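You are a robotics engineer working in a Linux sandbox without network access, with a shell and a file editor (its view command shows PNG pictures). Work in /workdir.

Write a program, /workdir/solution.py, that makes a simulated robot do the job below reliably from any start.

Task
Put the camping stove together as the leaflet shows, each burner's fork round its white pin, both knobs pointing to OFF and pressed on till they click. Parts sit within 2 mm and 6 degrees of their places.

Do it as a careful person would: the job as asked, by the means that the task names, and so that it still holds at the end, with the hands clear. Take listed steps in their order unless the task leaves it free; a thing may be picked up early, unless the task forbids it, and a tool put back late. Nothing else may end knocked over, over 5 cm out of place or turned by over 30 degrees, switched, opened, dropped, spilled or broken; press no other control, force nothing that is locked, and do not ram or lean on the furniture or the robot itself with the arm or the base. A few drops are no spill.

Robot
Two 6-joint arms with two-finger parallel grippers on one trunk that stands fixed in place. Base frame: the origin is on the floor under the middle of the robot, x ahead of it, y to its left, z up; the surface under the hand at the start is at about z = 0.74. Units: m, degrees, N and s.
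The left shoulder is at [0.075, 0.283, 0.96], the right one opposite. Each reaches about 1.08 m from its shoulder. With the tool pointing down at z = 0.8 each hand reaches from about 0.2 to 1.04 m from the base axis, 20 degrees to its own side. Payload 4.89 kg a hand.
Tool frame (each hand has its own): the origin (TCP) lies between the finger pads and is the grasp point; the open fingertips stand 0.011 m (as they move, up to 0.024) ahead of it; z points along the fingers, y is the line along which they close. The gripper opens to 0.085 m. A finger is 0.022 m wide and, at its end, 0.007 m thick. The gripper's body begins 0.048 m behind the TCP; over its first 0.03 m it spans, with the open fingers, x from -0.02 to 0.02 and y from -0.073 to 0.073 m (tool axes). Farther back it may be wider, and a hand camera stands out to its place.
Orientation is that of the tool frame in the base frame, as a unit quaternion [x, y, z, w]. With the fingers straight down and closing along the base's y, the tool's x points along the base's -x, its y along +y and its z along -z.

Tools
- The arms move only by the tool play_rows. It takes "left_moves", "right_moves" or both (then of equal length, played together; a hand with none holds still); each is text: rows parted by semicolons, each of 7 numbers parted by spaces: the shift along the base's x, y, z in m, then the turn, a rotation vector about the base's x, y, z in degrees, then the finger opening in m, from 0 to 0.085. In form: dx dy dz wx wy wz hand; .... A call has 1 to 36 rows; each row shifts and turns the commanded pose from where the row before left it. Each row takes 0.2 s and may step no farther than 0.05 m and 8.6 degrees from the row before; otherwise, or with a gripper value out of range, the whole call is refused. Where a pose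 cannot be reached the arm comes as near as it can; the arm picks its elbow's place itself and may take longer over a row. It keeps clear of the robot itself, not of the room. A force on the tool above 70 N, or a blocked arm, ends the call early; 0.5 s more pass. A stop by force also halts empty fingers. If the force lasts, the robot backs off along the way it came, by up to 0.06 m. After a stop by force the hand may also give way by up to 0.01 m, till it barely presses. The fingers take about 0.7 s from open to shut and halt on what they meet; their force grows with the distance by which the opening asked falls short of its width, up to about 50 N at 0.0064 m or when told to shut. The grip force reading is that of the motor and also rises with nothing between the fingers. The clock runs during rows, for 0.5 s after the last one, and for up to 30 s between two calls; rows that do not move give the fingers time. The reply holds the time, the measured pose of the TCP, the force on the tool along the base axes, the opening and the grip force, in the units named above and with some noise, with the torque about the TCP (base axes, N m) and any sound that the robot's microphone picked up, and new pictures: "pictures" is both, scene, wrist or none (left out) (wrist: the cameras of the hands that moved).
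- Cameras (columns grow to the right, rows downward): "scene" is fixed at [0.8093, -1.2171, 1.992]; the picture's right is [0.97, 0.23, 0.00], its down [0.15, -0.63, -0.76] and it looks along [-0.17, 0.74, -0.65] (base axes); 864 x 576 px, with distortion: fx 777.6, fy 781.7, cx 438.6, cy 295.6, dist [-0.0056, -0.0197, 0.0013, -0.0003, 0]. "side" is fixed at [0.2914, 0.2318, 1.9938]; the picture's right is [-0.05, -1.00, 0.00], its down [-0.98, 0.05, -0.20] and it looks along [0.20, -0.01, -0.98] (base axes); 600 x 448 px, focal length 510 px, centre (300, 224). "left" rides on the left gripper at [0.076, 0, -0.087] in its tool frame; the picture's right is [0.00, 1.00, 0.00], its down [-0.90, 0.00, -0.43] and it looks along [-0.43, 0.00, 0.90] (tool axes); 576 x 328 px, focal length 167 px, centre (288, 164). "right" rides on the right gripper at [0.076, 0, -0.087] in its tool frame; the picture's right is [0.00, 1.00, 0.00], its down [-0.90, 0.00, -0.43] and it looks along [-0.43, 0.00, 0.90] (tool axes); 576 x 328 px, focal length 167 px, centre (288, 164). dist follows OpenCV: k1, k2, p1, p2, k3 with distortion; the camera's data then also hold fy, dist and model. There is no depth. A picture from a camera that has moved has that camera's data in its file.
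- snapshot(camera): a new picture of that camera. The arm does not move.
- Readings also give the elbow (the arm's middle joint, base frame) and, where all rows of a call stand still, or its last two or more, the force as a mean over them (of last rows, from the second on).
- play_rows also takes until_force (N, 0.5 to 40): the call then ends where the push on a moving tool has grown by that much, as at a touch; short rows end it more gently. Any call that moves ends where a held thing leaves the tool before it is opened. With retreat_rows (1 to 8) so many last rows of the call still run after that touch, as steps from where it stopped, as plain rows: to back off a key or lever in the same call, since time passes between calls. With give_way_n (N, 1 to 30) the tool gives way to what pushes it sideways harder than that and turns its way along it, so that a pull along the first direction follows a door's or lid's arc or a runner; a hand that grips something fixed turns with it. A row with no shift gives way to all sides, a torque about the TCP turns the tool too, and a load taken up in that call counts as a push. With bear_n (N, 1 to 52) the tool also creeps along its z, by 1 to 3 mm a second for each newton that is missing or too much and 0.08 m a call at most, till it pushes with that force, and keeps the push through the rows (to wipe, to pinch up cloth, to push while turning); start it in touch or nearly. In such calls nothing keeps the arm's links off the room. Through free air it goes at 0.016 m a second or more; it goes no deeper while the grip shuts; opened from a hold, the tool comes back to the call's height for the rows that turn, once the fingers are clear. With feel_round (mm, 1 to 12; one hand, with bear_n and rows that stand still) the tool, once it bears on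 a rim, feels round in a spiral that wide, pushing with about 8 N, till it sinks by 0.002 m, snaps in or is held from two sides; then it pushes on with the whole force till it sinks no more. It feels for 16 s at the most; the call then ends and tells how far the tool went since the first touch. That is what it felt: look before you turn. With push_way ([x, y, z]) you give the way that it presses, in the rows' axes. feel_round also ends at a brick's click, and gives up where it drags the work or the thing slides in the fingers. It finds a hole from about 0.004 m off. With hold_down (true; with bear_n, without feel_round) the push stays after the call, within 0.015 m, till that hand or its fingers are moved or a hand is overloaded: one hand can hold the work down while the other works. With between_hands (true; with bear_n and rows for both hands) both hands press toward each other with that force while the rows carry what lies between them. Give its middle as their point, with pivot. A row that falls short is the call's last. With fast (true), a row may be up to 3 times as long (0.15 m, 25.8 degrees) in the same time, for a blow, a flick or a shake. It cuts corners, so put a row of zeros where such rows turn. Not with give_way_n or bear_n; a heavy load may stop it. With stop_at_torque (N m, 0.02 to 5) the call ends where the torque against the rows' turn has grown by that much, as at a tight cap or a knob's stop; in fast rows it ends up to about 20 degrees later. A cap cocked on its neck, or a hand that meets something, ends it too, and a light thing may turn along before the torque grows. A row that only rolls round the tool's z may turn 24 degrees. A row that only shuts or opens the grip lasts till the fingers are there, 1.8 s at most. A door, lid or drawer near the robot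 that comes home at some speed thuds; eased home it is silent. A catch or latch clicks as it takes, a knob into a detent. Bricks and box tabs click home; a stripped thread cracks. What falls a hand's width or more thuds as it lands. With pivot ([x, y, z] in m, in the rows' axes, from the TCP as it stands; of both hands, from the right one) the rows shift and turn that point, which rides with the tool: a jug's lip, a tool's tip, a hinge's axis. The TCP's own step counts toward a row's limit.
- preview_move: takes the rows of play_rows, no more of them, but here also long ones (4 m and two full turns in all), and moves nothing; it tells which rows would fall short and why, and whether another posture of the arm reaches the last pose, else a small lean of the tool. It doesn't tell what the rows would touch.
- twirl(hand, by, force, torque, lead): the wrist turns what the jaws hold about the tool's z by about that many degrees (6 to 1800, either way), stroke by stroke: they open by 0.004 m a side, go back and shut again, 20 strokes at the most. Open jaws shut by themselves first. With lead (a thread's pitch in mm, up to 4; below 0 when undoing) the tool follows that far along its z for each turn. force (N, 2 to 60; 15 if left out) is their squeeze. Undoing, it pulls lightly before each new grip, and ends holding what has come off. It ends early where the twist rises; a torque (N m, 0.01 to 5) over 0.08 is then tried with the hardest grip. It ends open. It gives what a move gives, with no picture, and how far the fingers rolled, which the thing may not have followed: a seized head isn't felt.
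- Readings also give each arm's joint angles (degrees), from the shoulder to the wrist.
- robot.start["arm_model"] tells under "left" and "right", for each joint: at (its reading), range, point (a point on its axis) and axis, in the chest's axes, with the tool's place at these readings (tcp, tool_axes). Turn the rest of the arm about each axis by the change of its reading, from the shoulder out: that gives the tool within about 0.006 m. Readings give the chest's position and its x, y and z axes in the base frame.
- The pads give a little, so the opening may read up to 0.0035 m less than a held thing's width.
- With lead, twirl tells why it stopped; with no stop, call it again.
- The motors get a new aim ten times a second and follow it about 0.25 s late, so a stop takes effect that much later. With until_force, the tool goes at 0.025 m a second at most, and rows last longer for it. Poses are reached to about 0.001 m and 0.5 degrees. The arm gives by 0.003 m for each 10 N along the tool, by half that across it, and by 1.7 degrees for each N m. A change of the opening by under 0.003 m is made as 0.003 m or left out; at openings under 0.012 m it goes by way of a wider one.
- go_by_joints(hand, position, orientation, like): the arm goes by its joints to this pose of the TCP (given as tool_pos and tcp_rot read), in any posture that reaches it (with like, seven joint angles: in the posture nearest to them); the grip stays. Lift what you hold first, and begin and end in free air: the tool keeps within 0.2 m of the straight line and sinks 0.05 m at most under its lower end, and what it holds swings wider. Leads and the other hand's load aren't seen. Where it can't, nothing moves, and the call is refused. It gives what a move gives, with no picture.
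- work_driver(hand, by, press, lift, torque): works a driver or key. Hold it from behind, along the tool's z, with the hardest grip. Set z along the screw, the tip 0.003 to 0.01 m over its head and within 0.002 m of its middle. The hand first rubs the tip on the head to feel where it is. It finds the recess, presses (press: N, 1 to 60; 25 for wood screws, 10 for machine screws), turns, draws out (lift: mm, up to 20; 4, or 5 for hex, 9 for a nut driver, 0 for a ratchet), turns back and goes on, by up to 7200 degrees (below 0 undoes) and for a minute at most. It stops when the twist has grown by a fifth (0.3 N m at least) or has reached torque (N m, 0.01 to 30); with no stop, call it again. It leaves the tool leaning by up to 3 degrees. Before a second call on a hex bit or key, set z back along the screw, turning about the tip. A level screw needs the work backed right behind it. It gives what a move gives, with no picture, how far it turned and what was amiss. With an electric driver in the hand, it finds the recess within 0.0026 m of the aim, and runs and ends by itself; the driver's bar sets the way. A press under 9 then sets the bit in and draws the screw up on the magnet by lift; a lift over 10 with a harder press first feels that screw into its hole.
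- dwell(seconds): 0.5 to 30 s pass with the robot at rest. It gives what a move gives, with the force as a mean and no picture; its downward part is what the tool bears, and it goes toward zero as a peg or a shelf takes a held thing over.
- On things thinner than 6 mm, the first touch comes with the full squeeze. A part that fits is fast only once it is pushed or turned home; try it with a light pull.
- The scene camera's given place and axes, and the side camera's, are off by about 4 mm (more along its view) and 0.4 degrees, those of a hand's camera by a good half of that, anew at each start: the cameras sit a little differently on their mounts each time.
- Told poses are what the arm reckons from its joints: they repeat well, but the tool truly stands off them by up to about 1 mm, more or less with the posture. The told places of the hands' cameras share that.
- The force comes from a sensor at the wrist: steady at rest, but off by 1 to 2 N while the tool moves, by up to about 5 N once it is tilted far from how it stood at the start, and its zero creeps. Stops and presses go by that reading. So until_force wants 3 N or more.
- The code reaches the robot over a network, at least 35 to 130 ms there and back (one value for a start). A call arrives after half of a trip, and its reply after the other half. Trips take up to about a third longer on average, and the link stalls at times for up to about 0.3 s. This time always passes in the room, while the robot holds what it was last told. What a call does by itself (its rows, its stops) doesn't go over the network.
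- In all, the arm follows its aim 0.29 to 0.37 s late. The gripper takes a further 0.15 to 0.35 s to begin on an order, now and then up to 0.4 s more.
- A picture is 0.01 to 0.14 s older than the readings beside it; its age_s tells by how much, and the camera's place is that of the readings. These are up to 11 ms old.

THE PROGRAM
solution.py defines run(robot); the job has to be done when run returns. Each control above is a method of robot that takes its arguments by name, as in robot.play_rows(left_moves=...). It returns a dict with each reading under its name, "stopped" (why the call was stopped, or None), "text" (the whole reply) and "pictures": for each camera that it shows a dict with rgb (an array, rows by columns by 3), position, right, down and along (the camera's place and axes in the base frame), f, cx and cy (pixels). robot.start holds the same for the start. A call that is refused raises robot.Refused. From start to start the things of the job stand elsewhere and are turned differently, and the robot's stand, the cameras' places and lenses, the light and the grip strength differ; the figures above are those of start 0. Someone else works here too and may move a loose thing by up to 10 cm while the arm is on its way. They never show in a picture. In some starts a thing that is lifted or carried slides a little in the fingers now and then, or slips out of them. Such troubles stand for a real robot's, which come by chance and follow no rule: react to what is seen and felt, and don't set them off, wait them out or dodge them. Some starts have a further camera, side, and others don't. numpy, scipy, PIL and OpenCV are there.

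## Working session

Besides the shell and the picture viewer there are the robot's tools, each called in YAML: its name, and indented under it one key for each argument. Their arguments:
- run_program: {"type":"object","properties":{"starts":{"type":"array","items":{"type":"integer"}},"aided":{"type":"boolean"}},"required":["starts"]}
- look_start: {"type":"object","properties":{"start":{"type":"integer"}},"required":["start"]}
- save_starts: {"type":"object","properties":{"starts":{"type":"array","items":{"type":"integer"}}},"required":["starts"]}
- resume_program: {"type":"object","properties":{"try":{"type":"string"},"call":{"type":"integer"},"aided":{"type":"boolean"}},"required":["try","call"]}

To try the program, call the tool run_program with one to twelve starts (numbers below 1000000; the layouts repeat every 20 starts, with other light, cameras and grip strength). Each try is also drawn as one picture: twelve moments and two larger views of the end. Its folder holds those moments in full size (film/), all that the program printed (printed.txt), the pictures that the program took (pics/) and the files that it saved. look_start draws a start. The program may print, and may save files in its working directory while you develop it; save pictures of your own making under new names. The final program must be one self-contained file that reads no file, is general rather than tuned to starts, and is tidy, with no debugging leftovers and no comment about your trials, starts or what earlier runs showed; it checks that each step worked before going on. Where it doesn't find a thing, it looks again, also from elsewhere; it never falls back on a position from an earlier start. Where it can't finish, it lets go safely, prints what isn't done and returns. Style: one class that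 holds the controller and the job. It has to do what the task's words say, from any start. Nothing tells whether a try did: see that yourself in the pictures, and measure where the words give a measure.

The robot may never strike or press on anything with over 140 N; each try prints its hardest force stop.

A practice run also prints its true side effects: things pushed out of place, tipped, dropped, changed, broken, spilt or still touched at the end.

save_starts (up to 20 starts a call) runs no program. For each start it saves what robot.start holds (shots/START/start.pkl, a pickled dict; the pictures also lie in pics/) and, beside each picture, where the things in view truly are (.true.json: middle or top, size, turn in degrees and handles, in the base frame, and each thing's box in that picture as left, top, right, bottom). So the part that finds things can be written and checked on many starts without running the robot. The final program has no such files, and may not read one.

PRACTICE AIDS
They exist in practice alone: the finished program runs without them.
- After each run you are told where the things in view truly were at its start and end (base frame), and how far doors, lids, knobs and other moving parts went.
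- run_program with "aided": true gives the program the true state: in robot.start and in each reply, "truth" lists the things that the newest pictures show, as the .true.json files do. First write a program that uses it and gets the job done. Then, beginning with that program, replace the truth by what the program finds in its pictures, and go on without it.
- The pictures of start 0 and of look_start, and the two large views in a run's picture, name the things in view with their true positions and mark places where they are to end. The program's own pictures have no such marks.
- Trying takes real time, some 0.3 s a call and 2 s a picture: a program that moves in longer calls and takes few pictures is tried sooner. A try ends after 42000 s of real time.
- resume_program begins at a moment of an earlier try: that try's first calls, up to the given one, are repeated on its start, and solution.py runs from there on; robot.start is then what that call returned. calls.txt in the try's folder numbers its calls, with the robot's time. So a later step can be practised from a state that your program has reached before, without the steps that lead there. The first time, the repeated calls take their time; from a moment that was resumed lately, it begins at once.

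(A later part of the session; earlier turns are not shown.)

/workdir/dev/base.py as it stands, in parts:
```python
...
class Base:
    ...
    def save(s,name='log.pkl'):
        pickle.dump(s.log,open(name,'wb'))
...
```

```bash
cd /workdir; cat > dev/tools.py <<'EOF'
import numpy as np, cv2, pickle
def load(run,name='log.pkl'):
    import glob
    return pickle.load(open(glob.glob(f'/workdir/runs/{run}*/{name}')[0],'rb'))
def proj(p,X):
    d=np.atleast_2d(X)-p['position']
    z=d@p['along']
    return np.c_[p['cx']+p['f']*(d@p['right'])/z, p['cy']+p['f']*(d@p['down'])/z]
def crop(p,X,r,size=400,flip=True):
    uv=proj(p,X)[0]; z=(np.array(X)-p['position'])@p['along']
    rp=r*p['f']/z; s=size/2/rp
    M=np.array([[s,0,size/2-s*uv[0]],[0,s,size/2-s*uv[1]]])
    im=cv2.warpAffine(p['rgb'],M,(size,size),flags=cv2.INTER_CUBIC)
    return np.ascontiguousarray(im[::-1,::-1]) if flip else im
def sheet(ims,cols,name='/workdir/m.png',gamma=1.0):
    ims=list(ims)
    while len(ims)%cols: ims.append(np.zeros_like(ims[0]))
    im=np.vstack([np.hstack(ims[i:i+cols]) for i in range(0,len(ims),cols)])
    if gamma!=1: im=(255*(im/255.)**gamma).astype(np.uint8)
    cv2.imwrite(name,im[:,:,::-1] if im.ndim==3 else im)
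EOF
python3 -c "
import sys;sys.path.insert(0,'dev')
from tools import *
L=load('003')
ims=[]
for name,c,r in [('small drip ring',[0.459,0.724,0.747],0.075),('large burner base',[0.687,0.677,0.751],0.05),('pan',[0.781,0.521,0.766],0.11),('knob',[0.629,0.479,0.753],0.028),('large top',[0.45,0.473,0.747],0.045)]:
    ims+=[crop(p,c,r,340) for p in L if p['tag']==name]
sheet(ims,5,gamma=0.75)
sheet([cv2.resize(p['rgb'][::-1,::-1][100:],None,fx=2.5,fy=2.5,interpolation=cv2.INTER_CUBIC) for p in L if p['tag']=='leaf'],1,'m2.png',0.8)
"
```

```text
(no output)
```

View /workdir/m.png

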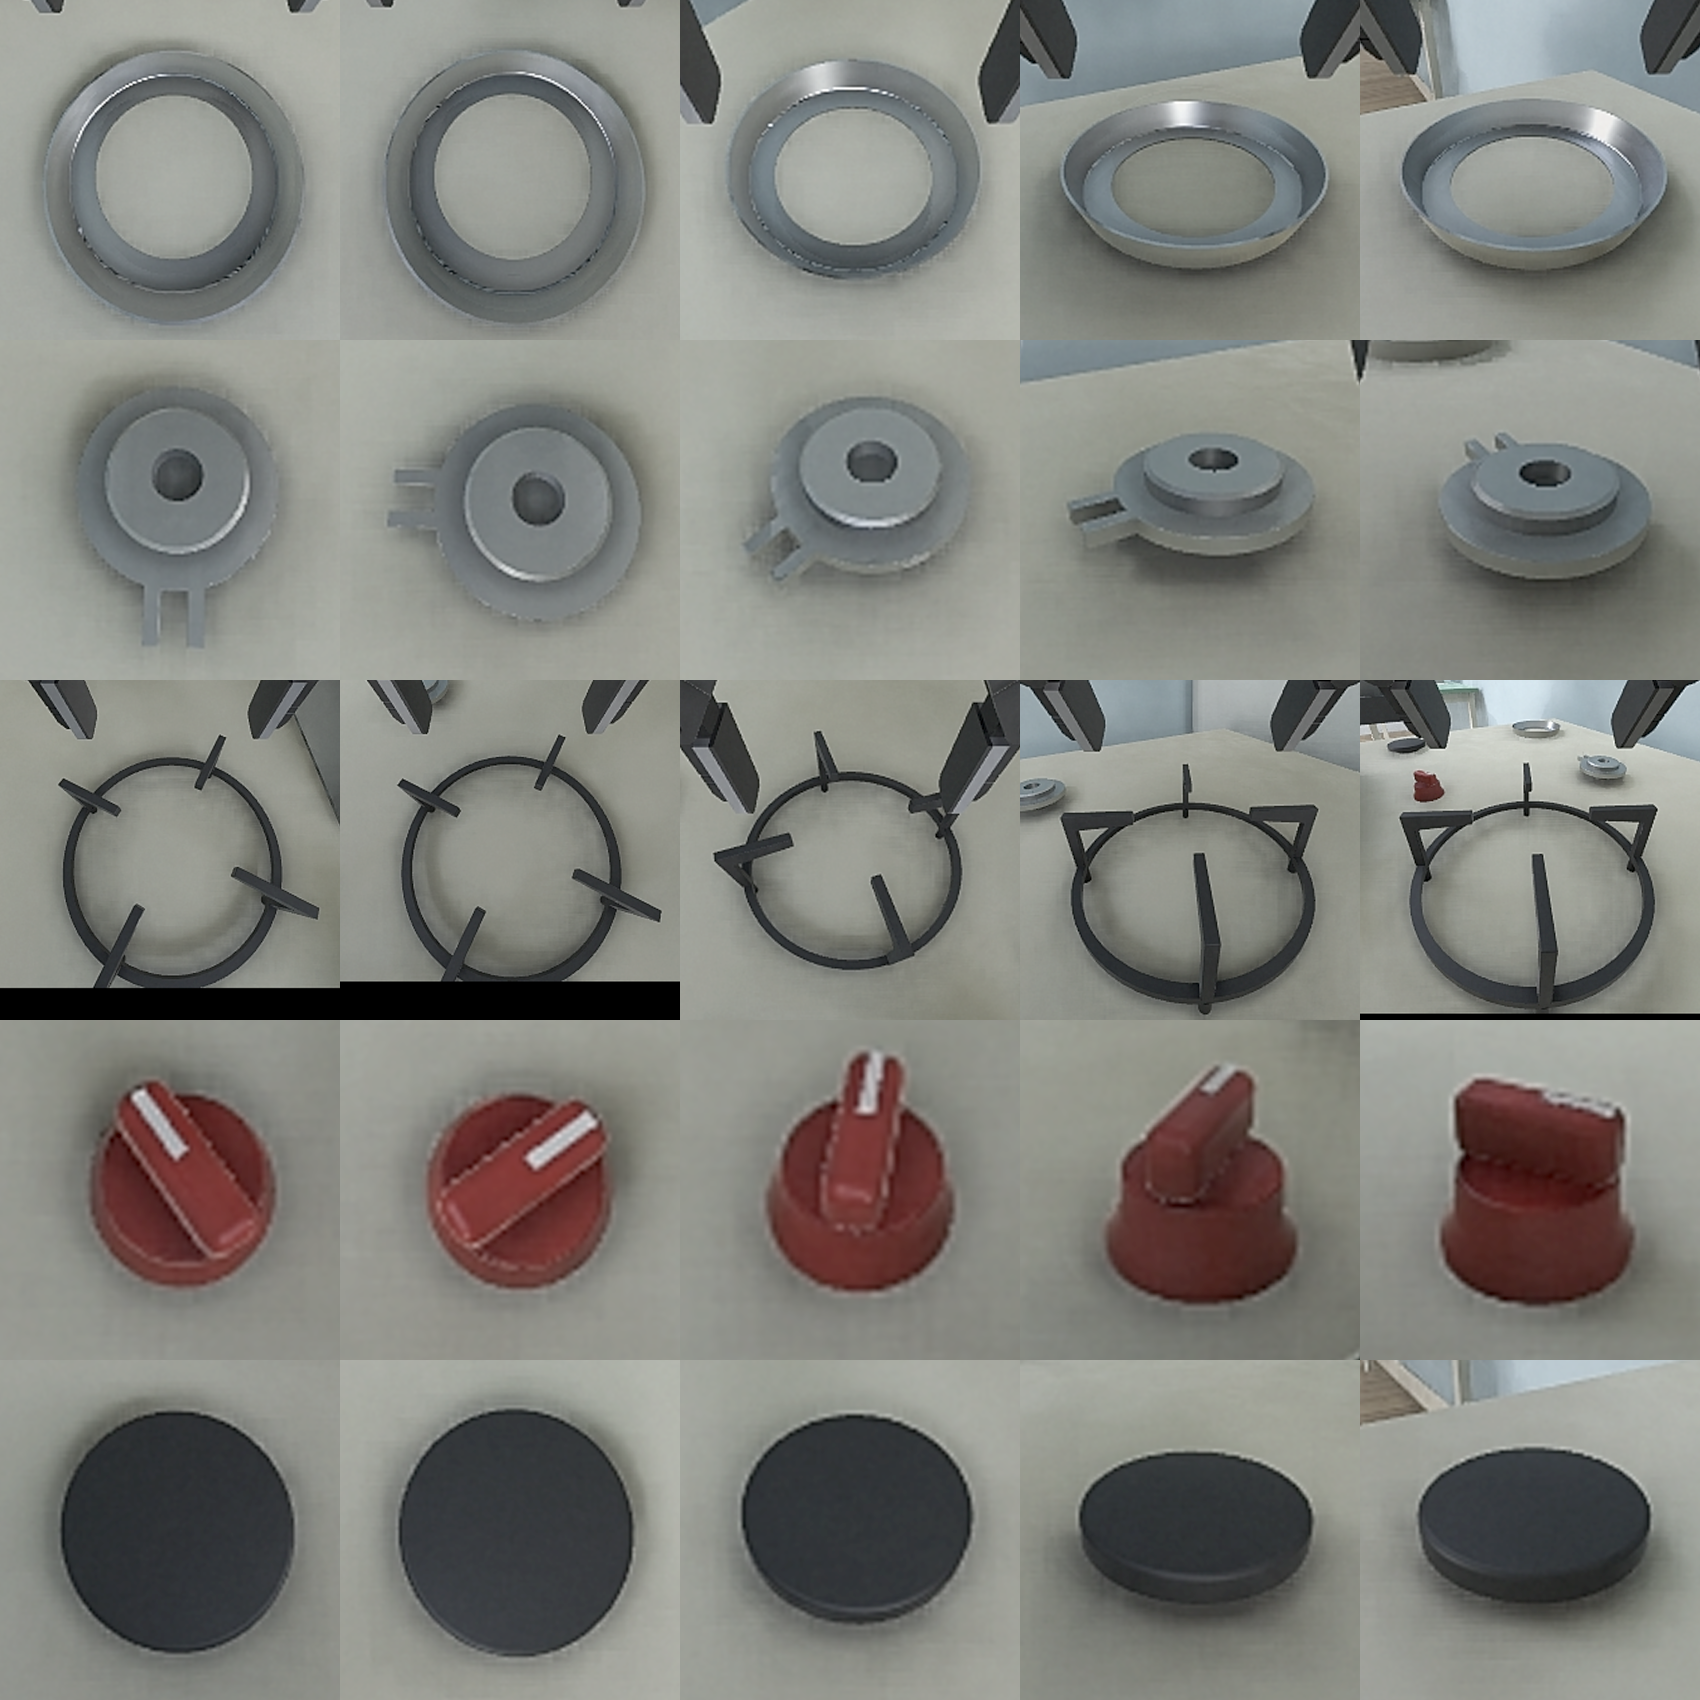

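View /workdir/m2.png

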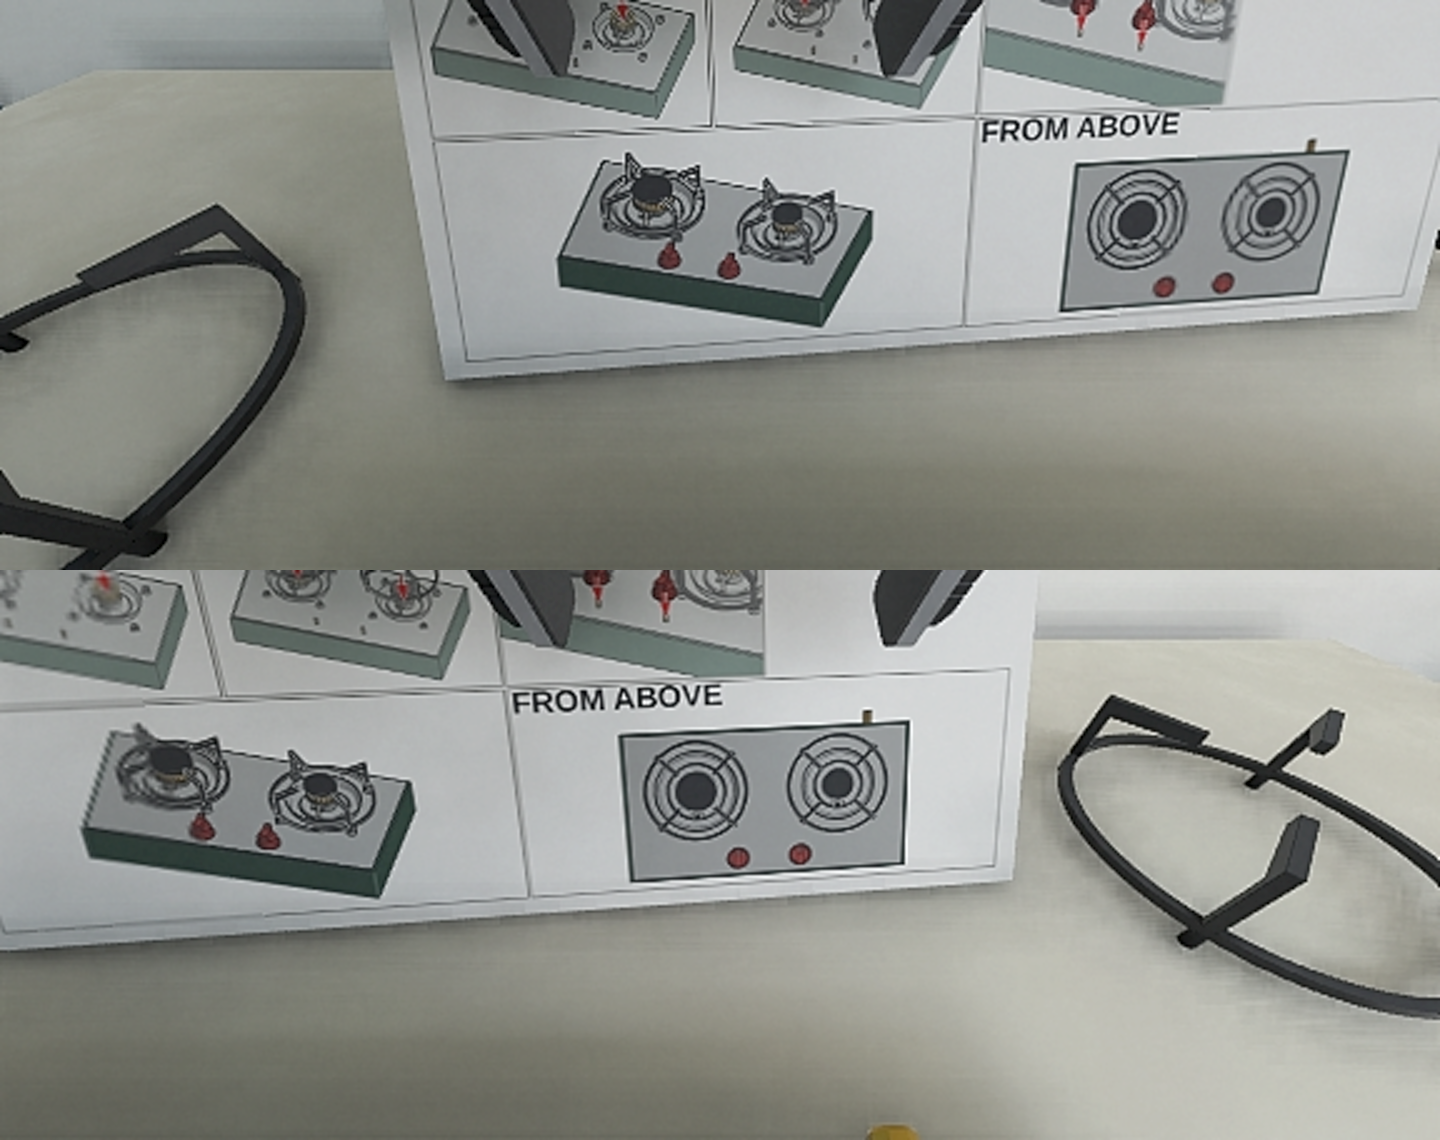

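```bash
cd /workdir; python3 -c "
import sys;sys.path.insert(0,'dev')
from tools import *
L=load('003')
S=[p for p in L if p['tag']=='stove']
ims=[crop(p,[0.65,0.293 if i<10 else 0.107,0.815],0.05,340) for i,p in enumerate(S) if i%10 in(0,1,5,6,7)]
S=[p for p in L if p['tag']=='spindle']
ims+=[crop(p,[0.548,y,0.81],0.02,340) for p,y in zip([S[0],S[1],S[2],S[3],S[4]],[0.235,0.235,0.235,0.235,0.165])]
S=[p for p in L if p['tag']=='stove']
ims+=[crop(p,[0.60,0.245,0.805],0.016,340) for p in [S[0],S[1],S[3],S[6],S[7]]]
sheet(ims,5,gamma=0.75)
"
```

```text
(no output)
```

View /workdir/m.png

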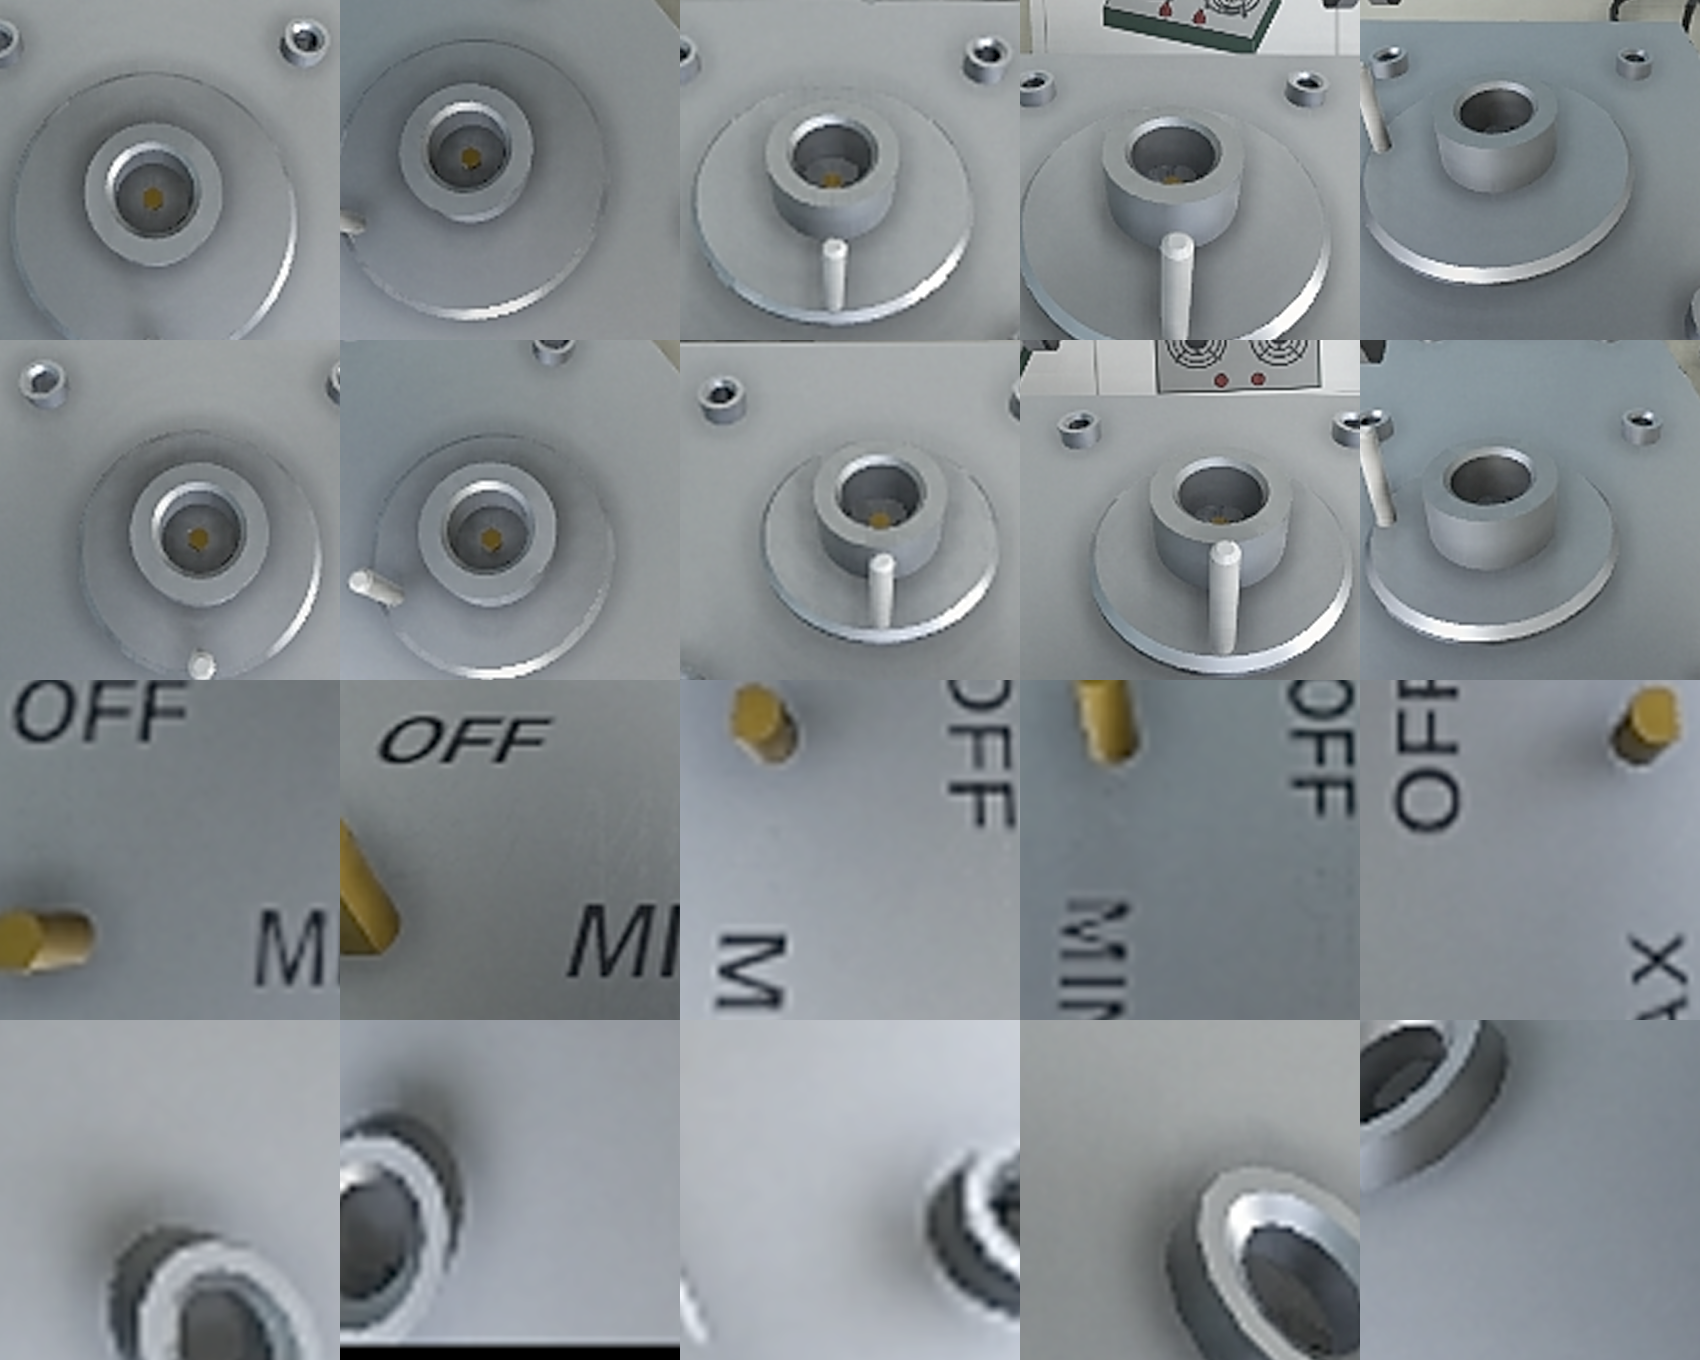

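```bash
cd /workdir; cat >> dev/tools.py <<'EOF'
def rect(p,z,x0,x1,y0,y1,res,interp=cv2.INTER_CUBIC):
    """top view: row <-> x (up = +x), col <-> y (left=+y)"""
    xs=np.arange(x1,x0,-res); ys=np.arange(y1,y0,-res)
    X=np.stack([*np.meshgrid(xs,ys,indexing='ij'),np.full((len(xs),len(ys)),z)],-1)
    uv=proj(p,X.reshape(-1,3)).reshape(len(xs),len(ys),2).astype(np.float32)
    uv[((X-p['position'])@p['along'])<0.01]=-10
    return cv2.remap(p['rgb'],uv[...,0],uv[...,1],interp)
EOF
python3 -c "
import sys;sys.path.insert(0,'dev')
from tools import *
L=load('003')
S=[p for p in L if p['tag']=='spindle']
ims=[rect(p,0.80,0.5,0.6,0.1,0.3,0.00025) for p in S]
L2=load('002')
ims+=[rect(p,0.80,0.5,0.6,0.1,0.3,0.00025) for p in L2 if p['tag']=='stove'][2:4]
sheet(ims,2)
sheet([rect(L2[-3],0.80,0.49,0.77,-0.02,0.42,0.0003)],1,'m2.png')
"
```

```text
(no output)
```

View /workdir/m.png

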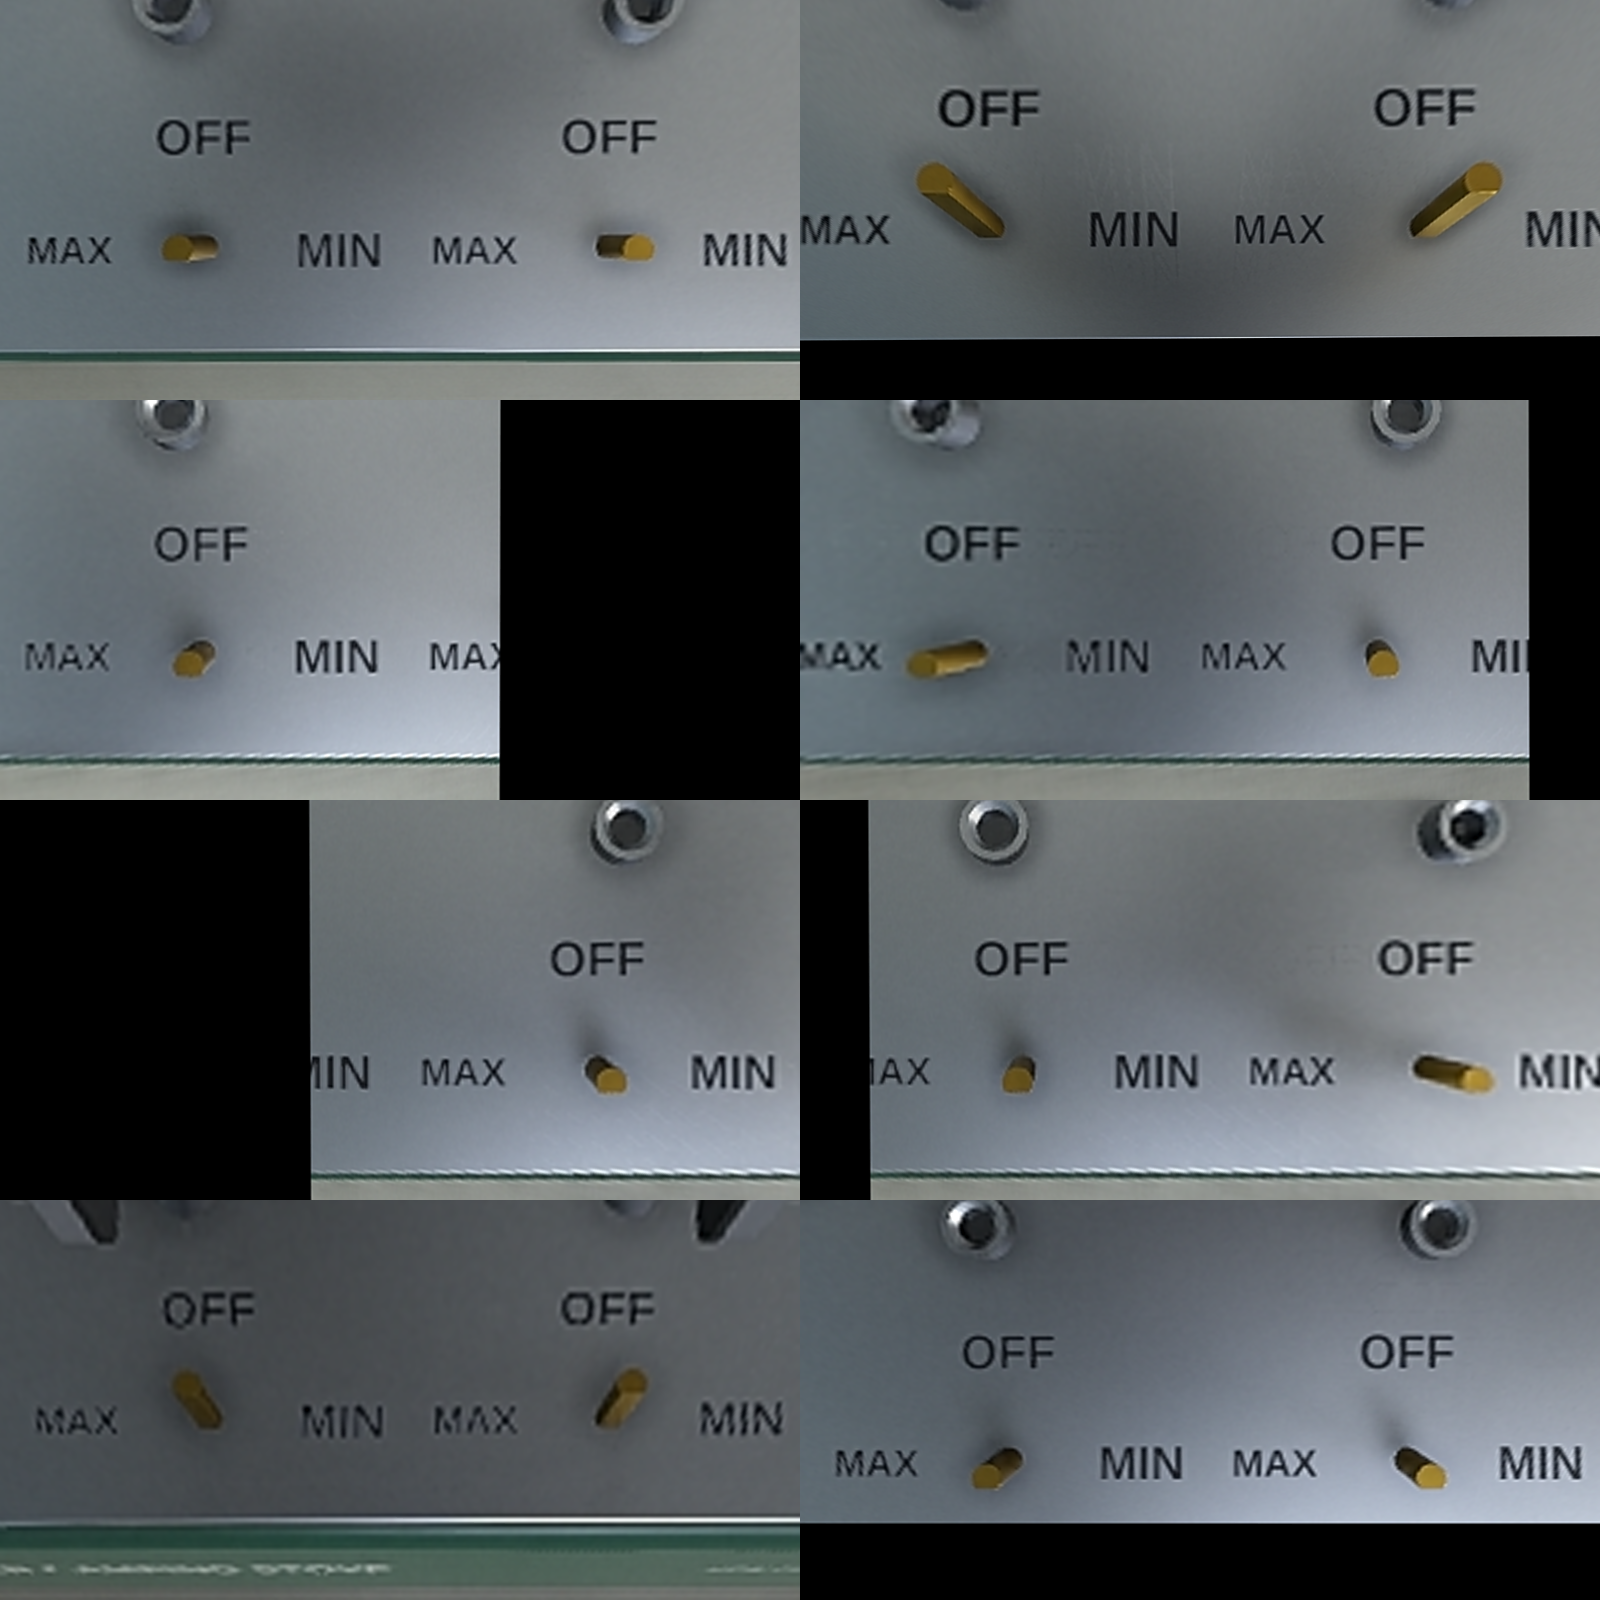

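```bash
cd /workdir; cat >> dev/tools.py <<'EOF'
from scipy.spatial.transform import Rotation as Rot
from scipy.optimize import least_squares
def corrected(p,c):
    """c: 3 shift (camera axes, mm), 3 turn (deg), optional f%, cx, cy, """
    A=np.c_[p['right'],p['down'],p['along']]
    U,_,V=np.linalg.svd(A); A=U@V
    q=dict(p); q['position']=p['position']+A@c[:3]*1e-3
    B=A@Rot.from_rotvec(c[3:6],degrees=True).as_matrix()
    q['right'],q['down'],q['along']=B.T
    if len(c)>6: q['f']=p['f']*(1+c[6]/100)
    if len(c)>7: q['cx']=p['cx']+c[7]; q['cy']=p['cy']+c[8]
    return q
EOF
cat > dev/ba1.py <<'EOF'
import sys;sys.path.insert(0,'dev')
from tools import *
L=[p for p in load('003') if p['tag'] in('stove','spindle')]+[p for p in load('002') if p['tag']=='stove']
S=[p for p in L if p['tag']=='spindle']
W=np.array([[0.5645,0.246],[0.5645,0.152],[0.538,0.277],[0.538,0.214],[0.538,0.182],[0.538,0.119]])
z=0.806; c=np.zeros(6); res=0.00025
def patch(p,w,z,m=0):
    g=rect(p,z,w[0]-0.006-m+res/2,w[0]+0.006+m,w[1]-0.013-m+res/2,w[1]+0.013+m,res).astype(np.float32).mean(2)
    return g
def hp(g): return g/(cv2.GaussianBlur(g,(0,0),10)+1)
T=[hp(patch(S[0],w,z)) for w in W]
for it in range(5):
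    obs=[]; acc=[[] for _ in W]
    m=0.006 if it<2 else 0.002
    for i,p in enumerate(L):
        q=corrected(p,c)
        for k,w in enumerate(W):
            g=patch(q,w,z,m)
            if patch(q,w,z).min()==0: continue
            r=cv2.matchTemplate(hp(g),T[k],cv2.TM_CCOEFF_NORMED)
            a,b=np.unravel_index(r.argmax(),r.shape)
            if r.max()<0.75 or min(a,b)==0 or a==r.shape[0]-1 or b==r.shape[1]-1: continue
            da=0.5*(r[a-1,b]-r[a+1,b])/(r[a-1,b]-2*r[a,b]+r[a+1,b]); db=0.5*(r[a,b-1]-r[a,b+1])/(r[a,b-1]-2*r[a,b]+r[a,b+1])
            X=np.array([w[0]+m-(a+da)*res,w[1]+m-(b+db)*res,z])
            obs.append((i,k,proj(q,X)[0])); acc[k].append(hp(patch(q,X,z)))
    T=[np.mean(a,0) for a in acc]
    def f(x,n):
        cc=x[:n]; Z=x[n]; w=x[n+1:].reshape(-1,2)
        Q=[corrected(p,cc) for p in L]
        return np.concatenate([proj(Q[i],[*w[k],Z])[0]-uv for i,k,uv in obs])
    for n in ((6,) if it<4 else (9,7,6)):
        r=least_squares(f,np.r_[c,np.zeros(n-6),z,W.ravel()],args=(n,),loss='soft_l1',f_scale=0.2,x_scale='jac')
        print(len(obs),np.round(r.x[:n],2),np.round(r.x[n],4),np.std(r.fun), np.round(np.sqrt(np.diag(np.linalg.inv(r.jac.T@r.jac)))[:n]*np.std(r.fun),2))
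    c=r.x[:6]; z=r.x[6]; W=r.x[7:].reshape(-1,2)
print(W.round(4))
e=r.fun.reshape(-1,2)
for i in range(len(L)):
    s=[j for j,o in enumerate(obs) if o[0]==i]
    if s: print(i,len(s),e[s].mean(0).round(2),e[s].std(0).round(2))
np.save('dev/c0.npy',c); pickle.dump((T,W,z),open('dev/words.pkl','wb'))
EOF
python3 dev/ba1.py
```

```text
46 [ 1.15 -4.3   4.58 -0.18  0.2   0.15] 0.8093 0.20168086592090367 [0.09 0.27 0.16 0.08 0.03 0.04]
numpy/_core/fromnumeric.py:3860: RuntimeWarning: Mean of empty slice.
  return _methods._mean(a, axis=axis, dtype=dtype,
numpy/_core/_methods.py:144: RuntimeWarning: invalid value encountered in scalar divide
  ret = ret.dtype.type(ret / rcount)
Traceback (most recent call last):
  File "/workdir/dev/ba1.py", line 33, in <module>
    print(len(obs),np.round(r.x[:n],2),np.round(r.x[n],4),np.std(r.fun), np.round(np.sqrt(np.diag(np.linalg.inv(r.jac.T@r.jac)))[:n]*np.std(r.fun),2))
                                                                                                  ~~~~~~~~~~~~~^^^^^^^^^^^^^^^
numpy.linalg.LinAlgError: Singular matrix
```

```bash
cd /workdir; sed -i 's/^z=0.806; c=np.zeros(6)/z=0.8093; c=np.array([1.15,-4.3,4.58,-0.18,0.2,0.15])/; s/T=\[hp(patch(S\[0\],w,z))/T=[hp(patch(corrected(S[0],c),w,z))/; s/np.linalg.inv/np.linalg.pinv/' dev/ba1.py; python3 -c "
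import sys;sys.path.insert(0,'dev')
from tools import *
L=load('003')
c=np.array([1.15,-4.3,4.58,-0.18,0.2,0.15])
S=[corrected(p,c) for p in L if p['tag']=='spindle']
ims=[rect(p,0.8093,0.5,0.6,0.1,0.3,0.00025) for p in S[:4]]
sheet(ims,2)
"
```

```text
(no output)
```

View /workdir/m.png

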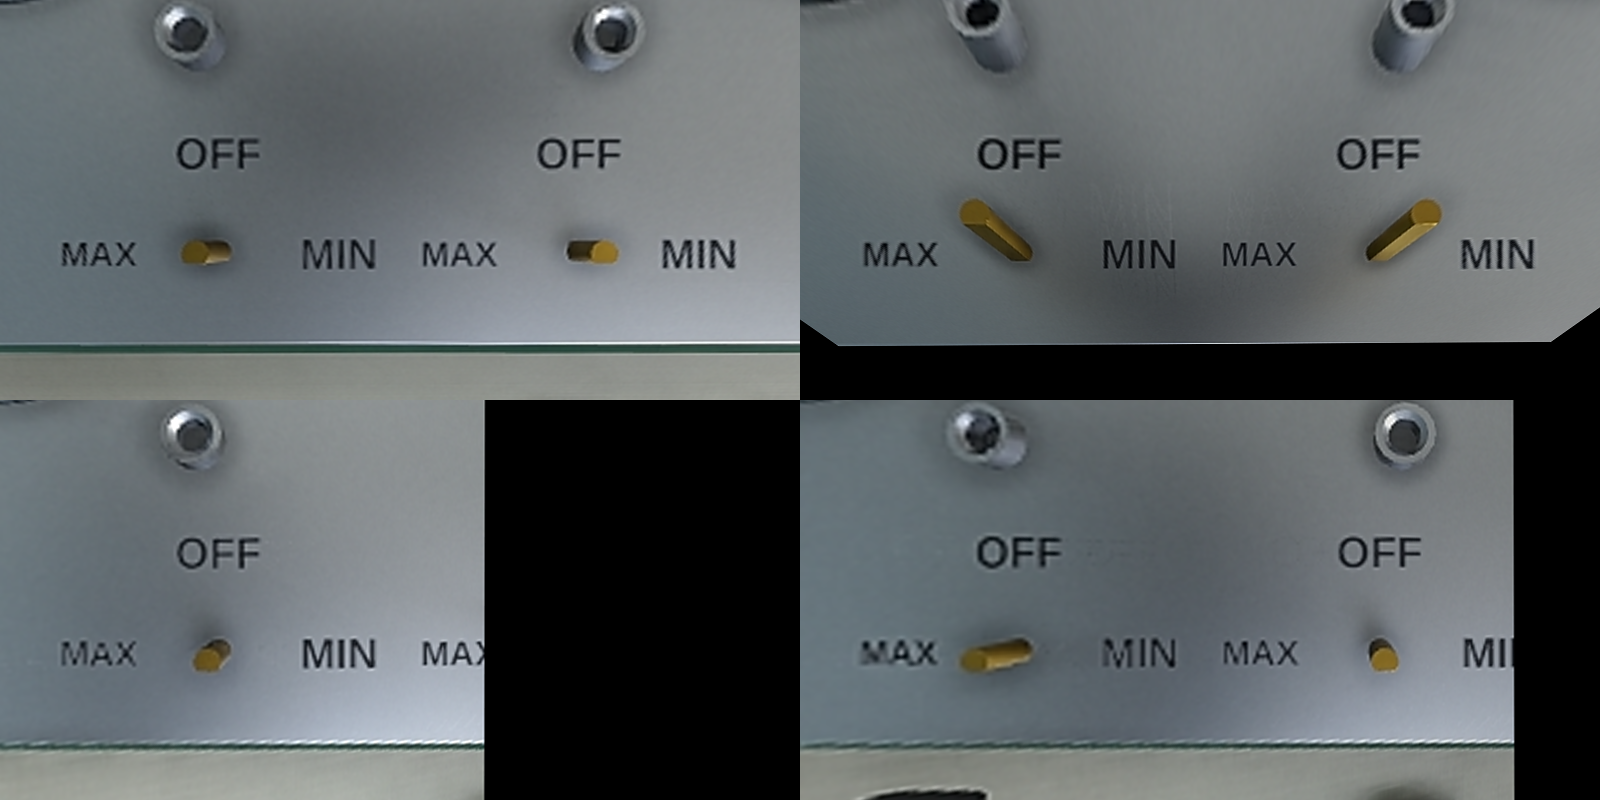

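```bash
cd /workdir; sed -i 's/^W=np.array.*/W=np.array([[0.5615,0.2455],[0.5615,0.155],[0.5365,0.2755],[0.5365,0.215],[0.5365,0.185],[0.5365,0.125]])/' dev/ba1.py; python3 dev/ba1.py
```

```text
100 [ 1.37 -3.71  4.66  0.01  0.1   0.17] 0.8095 0.24136516698700453 [0.07 0.17 0.08 0.05 0.02 0.02]
111 [ 1.36 -3.67  4.66  0.03  0.1   0.17] 0.8096 0.23857398888107026 [0.07 0.13 0.07 0.04 0.02 0.02]
111 [ 1.38 -3.64  4.64  0.04  0.1   0.16] 0.8096 0.23869482202952577 [0.07 0.13 0.07 0.03 0.02 0.02]
112 [ 1.36 -3.65  4.66  0.04  0.1   0.17] 0.8096 0.23834047660511912 [0.07 0.13 0.07 0.03 0.02 0.02]
111 [ 0.84 -4.05  4.45  0.01  0.07  0.19  0.4  -0.83 -0.22] 0.8092 0.17916912835995485 [0.07 0.14 0.11 0.04 0.01 0.01 0.11 0.1  0.17]
111 [ 1.37 -4.    4.32 -0.04  0.1   0.16  0.48] 0.8092 0.22691082543193408 [0.07 0.16 0.12 0.04 0.02 0.02 0.15]
111 [ 1.38 -3.64  4.64  0.04  0.1   0.16] 0.8096 0.23874989669078958 [0.07 0.13 0.08 0.03 0.02 0.02]
[[0.5617 0.2451]
 [0.5616 0.1549]
 [0.5367 0.2751]
 [0.5367 0.2148]
 [0.5367 0.1848]
 [0.5366 0.1249]]
2 4 [-0.36  0.05] [0.26 0.1 ]
3 5 [-0.06  0.13] [0.19 0.07]
4 4 [0.14 0.04] [0.01 0.13]
5 6 [ 0.05 -0.21] [0.07 0.08]
7 2 [0.01 0.11] [0.03 0.03]
8 1 [-0.06  0.14] [0. 0.]
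9 6 [0.26 0.06] [0.04 0.06]
11 6 [-0.11  0.12] [0.05 0.04]
12 3 [ 0.22 -0.16] [0.04 0.02]
14 4 [0.07 0.07] [0.23 0.05]
15 4 [ 0.03 -0.15] [0.05 0.03]
17 2 [-0.18 -0.15] [0.03 0.09]
18 2 [-0.22  0.15] [0.14 0.08]
19 6 [0.13 0.05] [0.03 0.07]
20 5 [-0.35  0.02] [0.08 0.03]
21 5 [-0.64  0.02] [0.25 0.06]
22 3 [-0.05 -0.49] [0.04 0.06]
23 4 [ 0.28 -0.07] [0.06 0.03]
24 2 [ 0.13 -0.64] [0.   0.09]
25 5 [ 0.05 -0.01] [0.05 0.14]
26 6 [ 0.31 -0.  ] [0.07 0.08]
27 5 [ 0.01 -0.48] [0.07 0.07]
28 5 [0.2  0.18] [0.04 0.07]
29 5 [-0.09 -0.04] [0.05 0.02]
30 6 [0.47 0.21] [0.06 0.08]
31 5 [-0.13  0.1 ] [0.07 0.05]
```

```bash
cd /workdir; sed -i "s/    q=dict(p); q\['position'\]=p\['position'\]+A@c\[:3\]\*1e-3/    q=dict(p); q['cx']=p['cx']-0.5; q['cy']=p['cy']-0.5; q['position']=p['position']+A@c[:3]*1e-3/" dev/tools.py; python3 dev/ba1.py | head -14
cat >> dev/tools.py <<'EOF'
from scipy.ndimage import map_coordinates
def circ(c,r,n=48):
    a=np.arange(n)*2*np.pi/n
    u=np.c_[np.cos(a),np.sin(a),0*a]
    return np.array(c)+r*u,u
def overlay(p,X,r,curves,size=400,gamma=0.75):
    uv=proj(p,X)[0]; z=(np.array(X)-p['position'])@p['along']
    rp=r*p['f']/z; s=size/2/rp
    M=np.array([[s,0,size/2-s*uv[0]],[0,s,size/2-s*uv[1]]])
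    im=cv2.warpAffine(p['rgb'],M,(size,size),flags=cv2.INTER_CUBIC)
    im=(255*(im/255.)**gamma).astype(np.uint8)
    cols=[(255,0,0),(0,255,0),(0,80,255),(255,255,0),(255,0,255),(0,255,255)]
    for i,c in enumerate(curves):
        for q in proj(p,c)*s+M[:,2]:
            if abs(q).max()<1e4: cv2.circle(im,(int(q[0]*16),int(q[1]*16)),14,cols[i%6],-1,cv2.LINE_AA,4)
    return np.ascontiguousarray(im[::-1,::-1])
def side(p,C,w,z0,z1,res):
    """rectify onto the vertical plane through C that faces the camera"""
    d=np.array(C[:2])-p['position'][:2]; d/=np.linalg.norm(d); t=np.array([d[1],-d[0],0])
    ss=np.arange(-w,w,res); zs=np.arange(z1,z0,-res)
    X=np.array([C[0],C[1],0])+ss[None,:,None]*t+zs[:,None,None]*np.array([0,0,1.])
    uv=proj(p,X.reshape(-1,3)).reshape(len(zs),len(ss),2).astype(np.float32)
    im=cv2.remap(p['rgb'],uv[...,0],uv[...,1],cv2.INTER_CUBIC)
    return im
def fitcircle(views,c,r,arc='all',rng=(2.5,1.5,1.2),pol=0,free=(1,1,1,1),quiet=False):
    x=np.r_[c,r]; free=np.array(free,bool)
    for R in rng:
        obs=[]
        for p in views:
            g=cv2.GaussianBlur(p['rgb'].astype(np.float32).mean(2),(0,0),0.5)
            X,u=circ(x[:3],x[3],72)
            v=p['position']-X; v/=np.linalg.norm(v,axis=1)[:,None]; dot=(u*v).sum(1)
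            m={'all':dot>-9,'near':dot>0.05,'far':dot<-0.05}[arc]&((X-p['position'])@p['along']>0.02)
            uv=proj(p,X); t=proj(p,X+1e-4*np.c_[-u[:,1],u[:,0],u[:,2]])-uv; n=np.c_[t[:,1],-t[:,0]]; n/=np.linalg.norm(n,axis=1)[:,None]
            n*=np.sign(((proj(p,X+1e-4*u)-uv)*n).sum(1))[:,None]
            m&=(uv[:,0]>4)&(uv[:,0]<571)&(uv[:,1]>4)&(uv[:,1]<323)
            s=np.arange(-R,R+.01,0.1)
            P=uv[:,None]+s[None,:,None]*n[:,None]
            f=lambda Q:map_coordinates(g,[Q[...,1],Q[...,0]],order=3)
            d=f(P+0.5*n[:,None])-f(P-0.5*n[:,None]); d=abs(d) if pol==0 else d*pol
            k=d.argmax(1); m&=(k>0)&(k<len(s)-1)&(d.max(1)>3)
            obs.append((p,m,P[np.arange(72),k],n))
        def res(y):
            xx=x.copy(); xx[free]=y
            return np.concatenate([((proj(p,circ(xx[:3],xx[3],72)[0])-e)*n).sum(1)[m] for p,m,e,n in obs])
        o=least_squares(res,x[free],loss='cauchy',f_scale=0.3,x_scale=1e-3); x[free]=o.x
    if not quiet: print(np.round(x*1000,2),len(o.fun),round(float(np.median(abs(o.fun))),2))
    return x
EOF
python3 -c "
import sys;sys.path.insert(0,'dev')
from tools import *
L=load('003'); c=np.load('dev/c0.npy')
S=[corrected(p,c) for p in L if p['tag']=='stove']
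ims=[]
for by,V,R in ((0.3,S[:10],0.04),(0.1,S[10:],0.034)):
  C=[0.641,by]
  cur=[circ([*C,0.8275],0.017)[0],circ([*C,0.8275],0.0115)[0],circ([*C,0.813],R)[0],circ([0.641-R+0.006,by,0.843],0.0025,10)[0]]+[circ([0.641+a*0.0495,by+b*0.0495,0.8175],0.007,16)[0] for a in(-1,1) for b in (-1,1)]
  ims+=[overlay(V[i],[*C,0.82],0.065,cur,560) for i in (1,5,7)]
sheet(ims,3)
"
```

```text
102 [ 1.06 -3.97  4.85  0.09  0.08  0.18] 0.8094 0.2019602853492735 [0.06 0.13 0.07 0.04 0.01 0.01]
113 [ 1.06 -3.89  4.83  0.11  0.08  0.18] 0.8095 0.20002883126578158 [0.05 0.11 0.06 0.03 0.01 0.01]
113 [ 1.06 -3.88  4.82  0.12  0.08  0.18] 0.8095 0.2000696498498494 [0.05 0.1  0.06 0.03 0.01 0.01]
113 [ 1.06 -3.88  4.82  0.12  0.08  0.18] 0.8095 0.20021819727774154 [0.05 0.1  0.06 0.03 0.01 0.01]
113 [ 0.84 -4.05  4.45  0.    0.07  0.19  0.41 -0.82 -0.2 ] 0.8092 0.17817079473384737 [0.07 0.14 0.11 0.04 0.01 0.01 0.1  0.09 0.16]
113 [ 1.04 -4.16  4.6   0.05  0.08  0.18  0.35] 0.8092 0.19010555635975643 [0.05 0.13 0.09 0.03 0.01 0.01 0.11]
113 [ 1.06 -3.88  4.82  0.12  0.08  0.18] 0.8095 0.19997732623962078 [0.05 0.1  0.06 0.03 0.01 0.01]
[[0.5614 0.2448]
 [0.5613 0.1546]
 [0.5365 0.2747]
 [0.5364 0.2145]
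 [0.5364 0.1845]
 [0.5363 0.1246]]
2 4 [-0.36 -0.05] [0.21 0.1 ]
```

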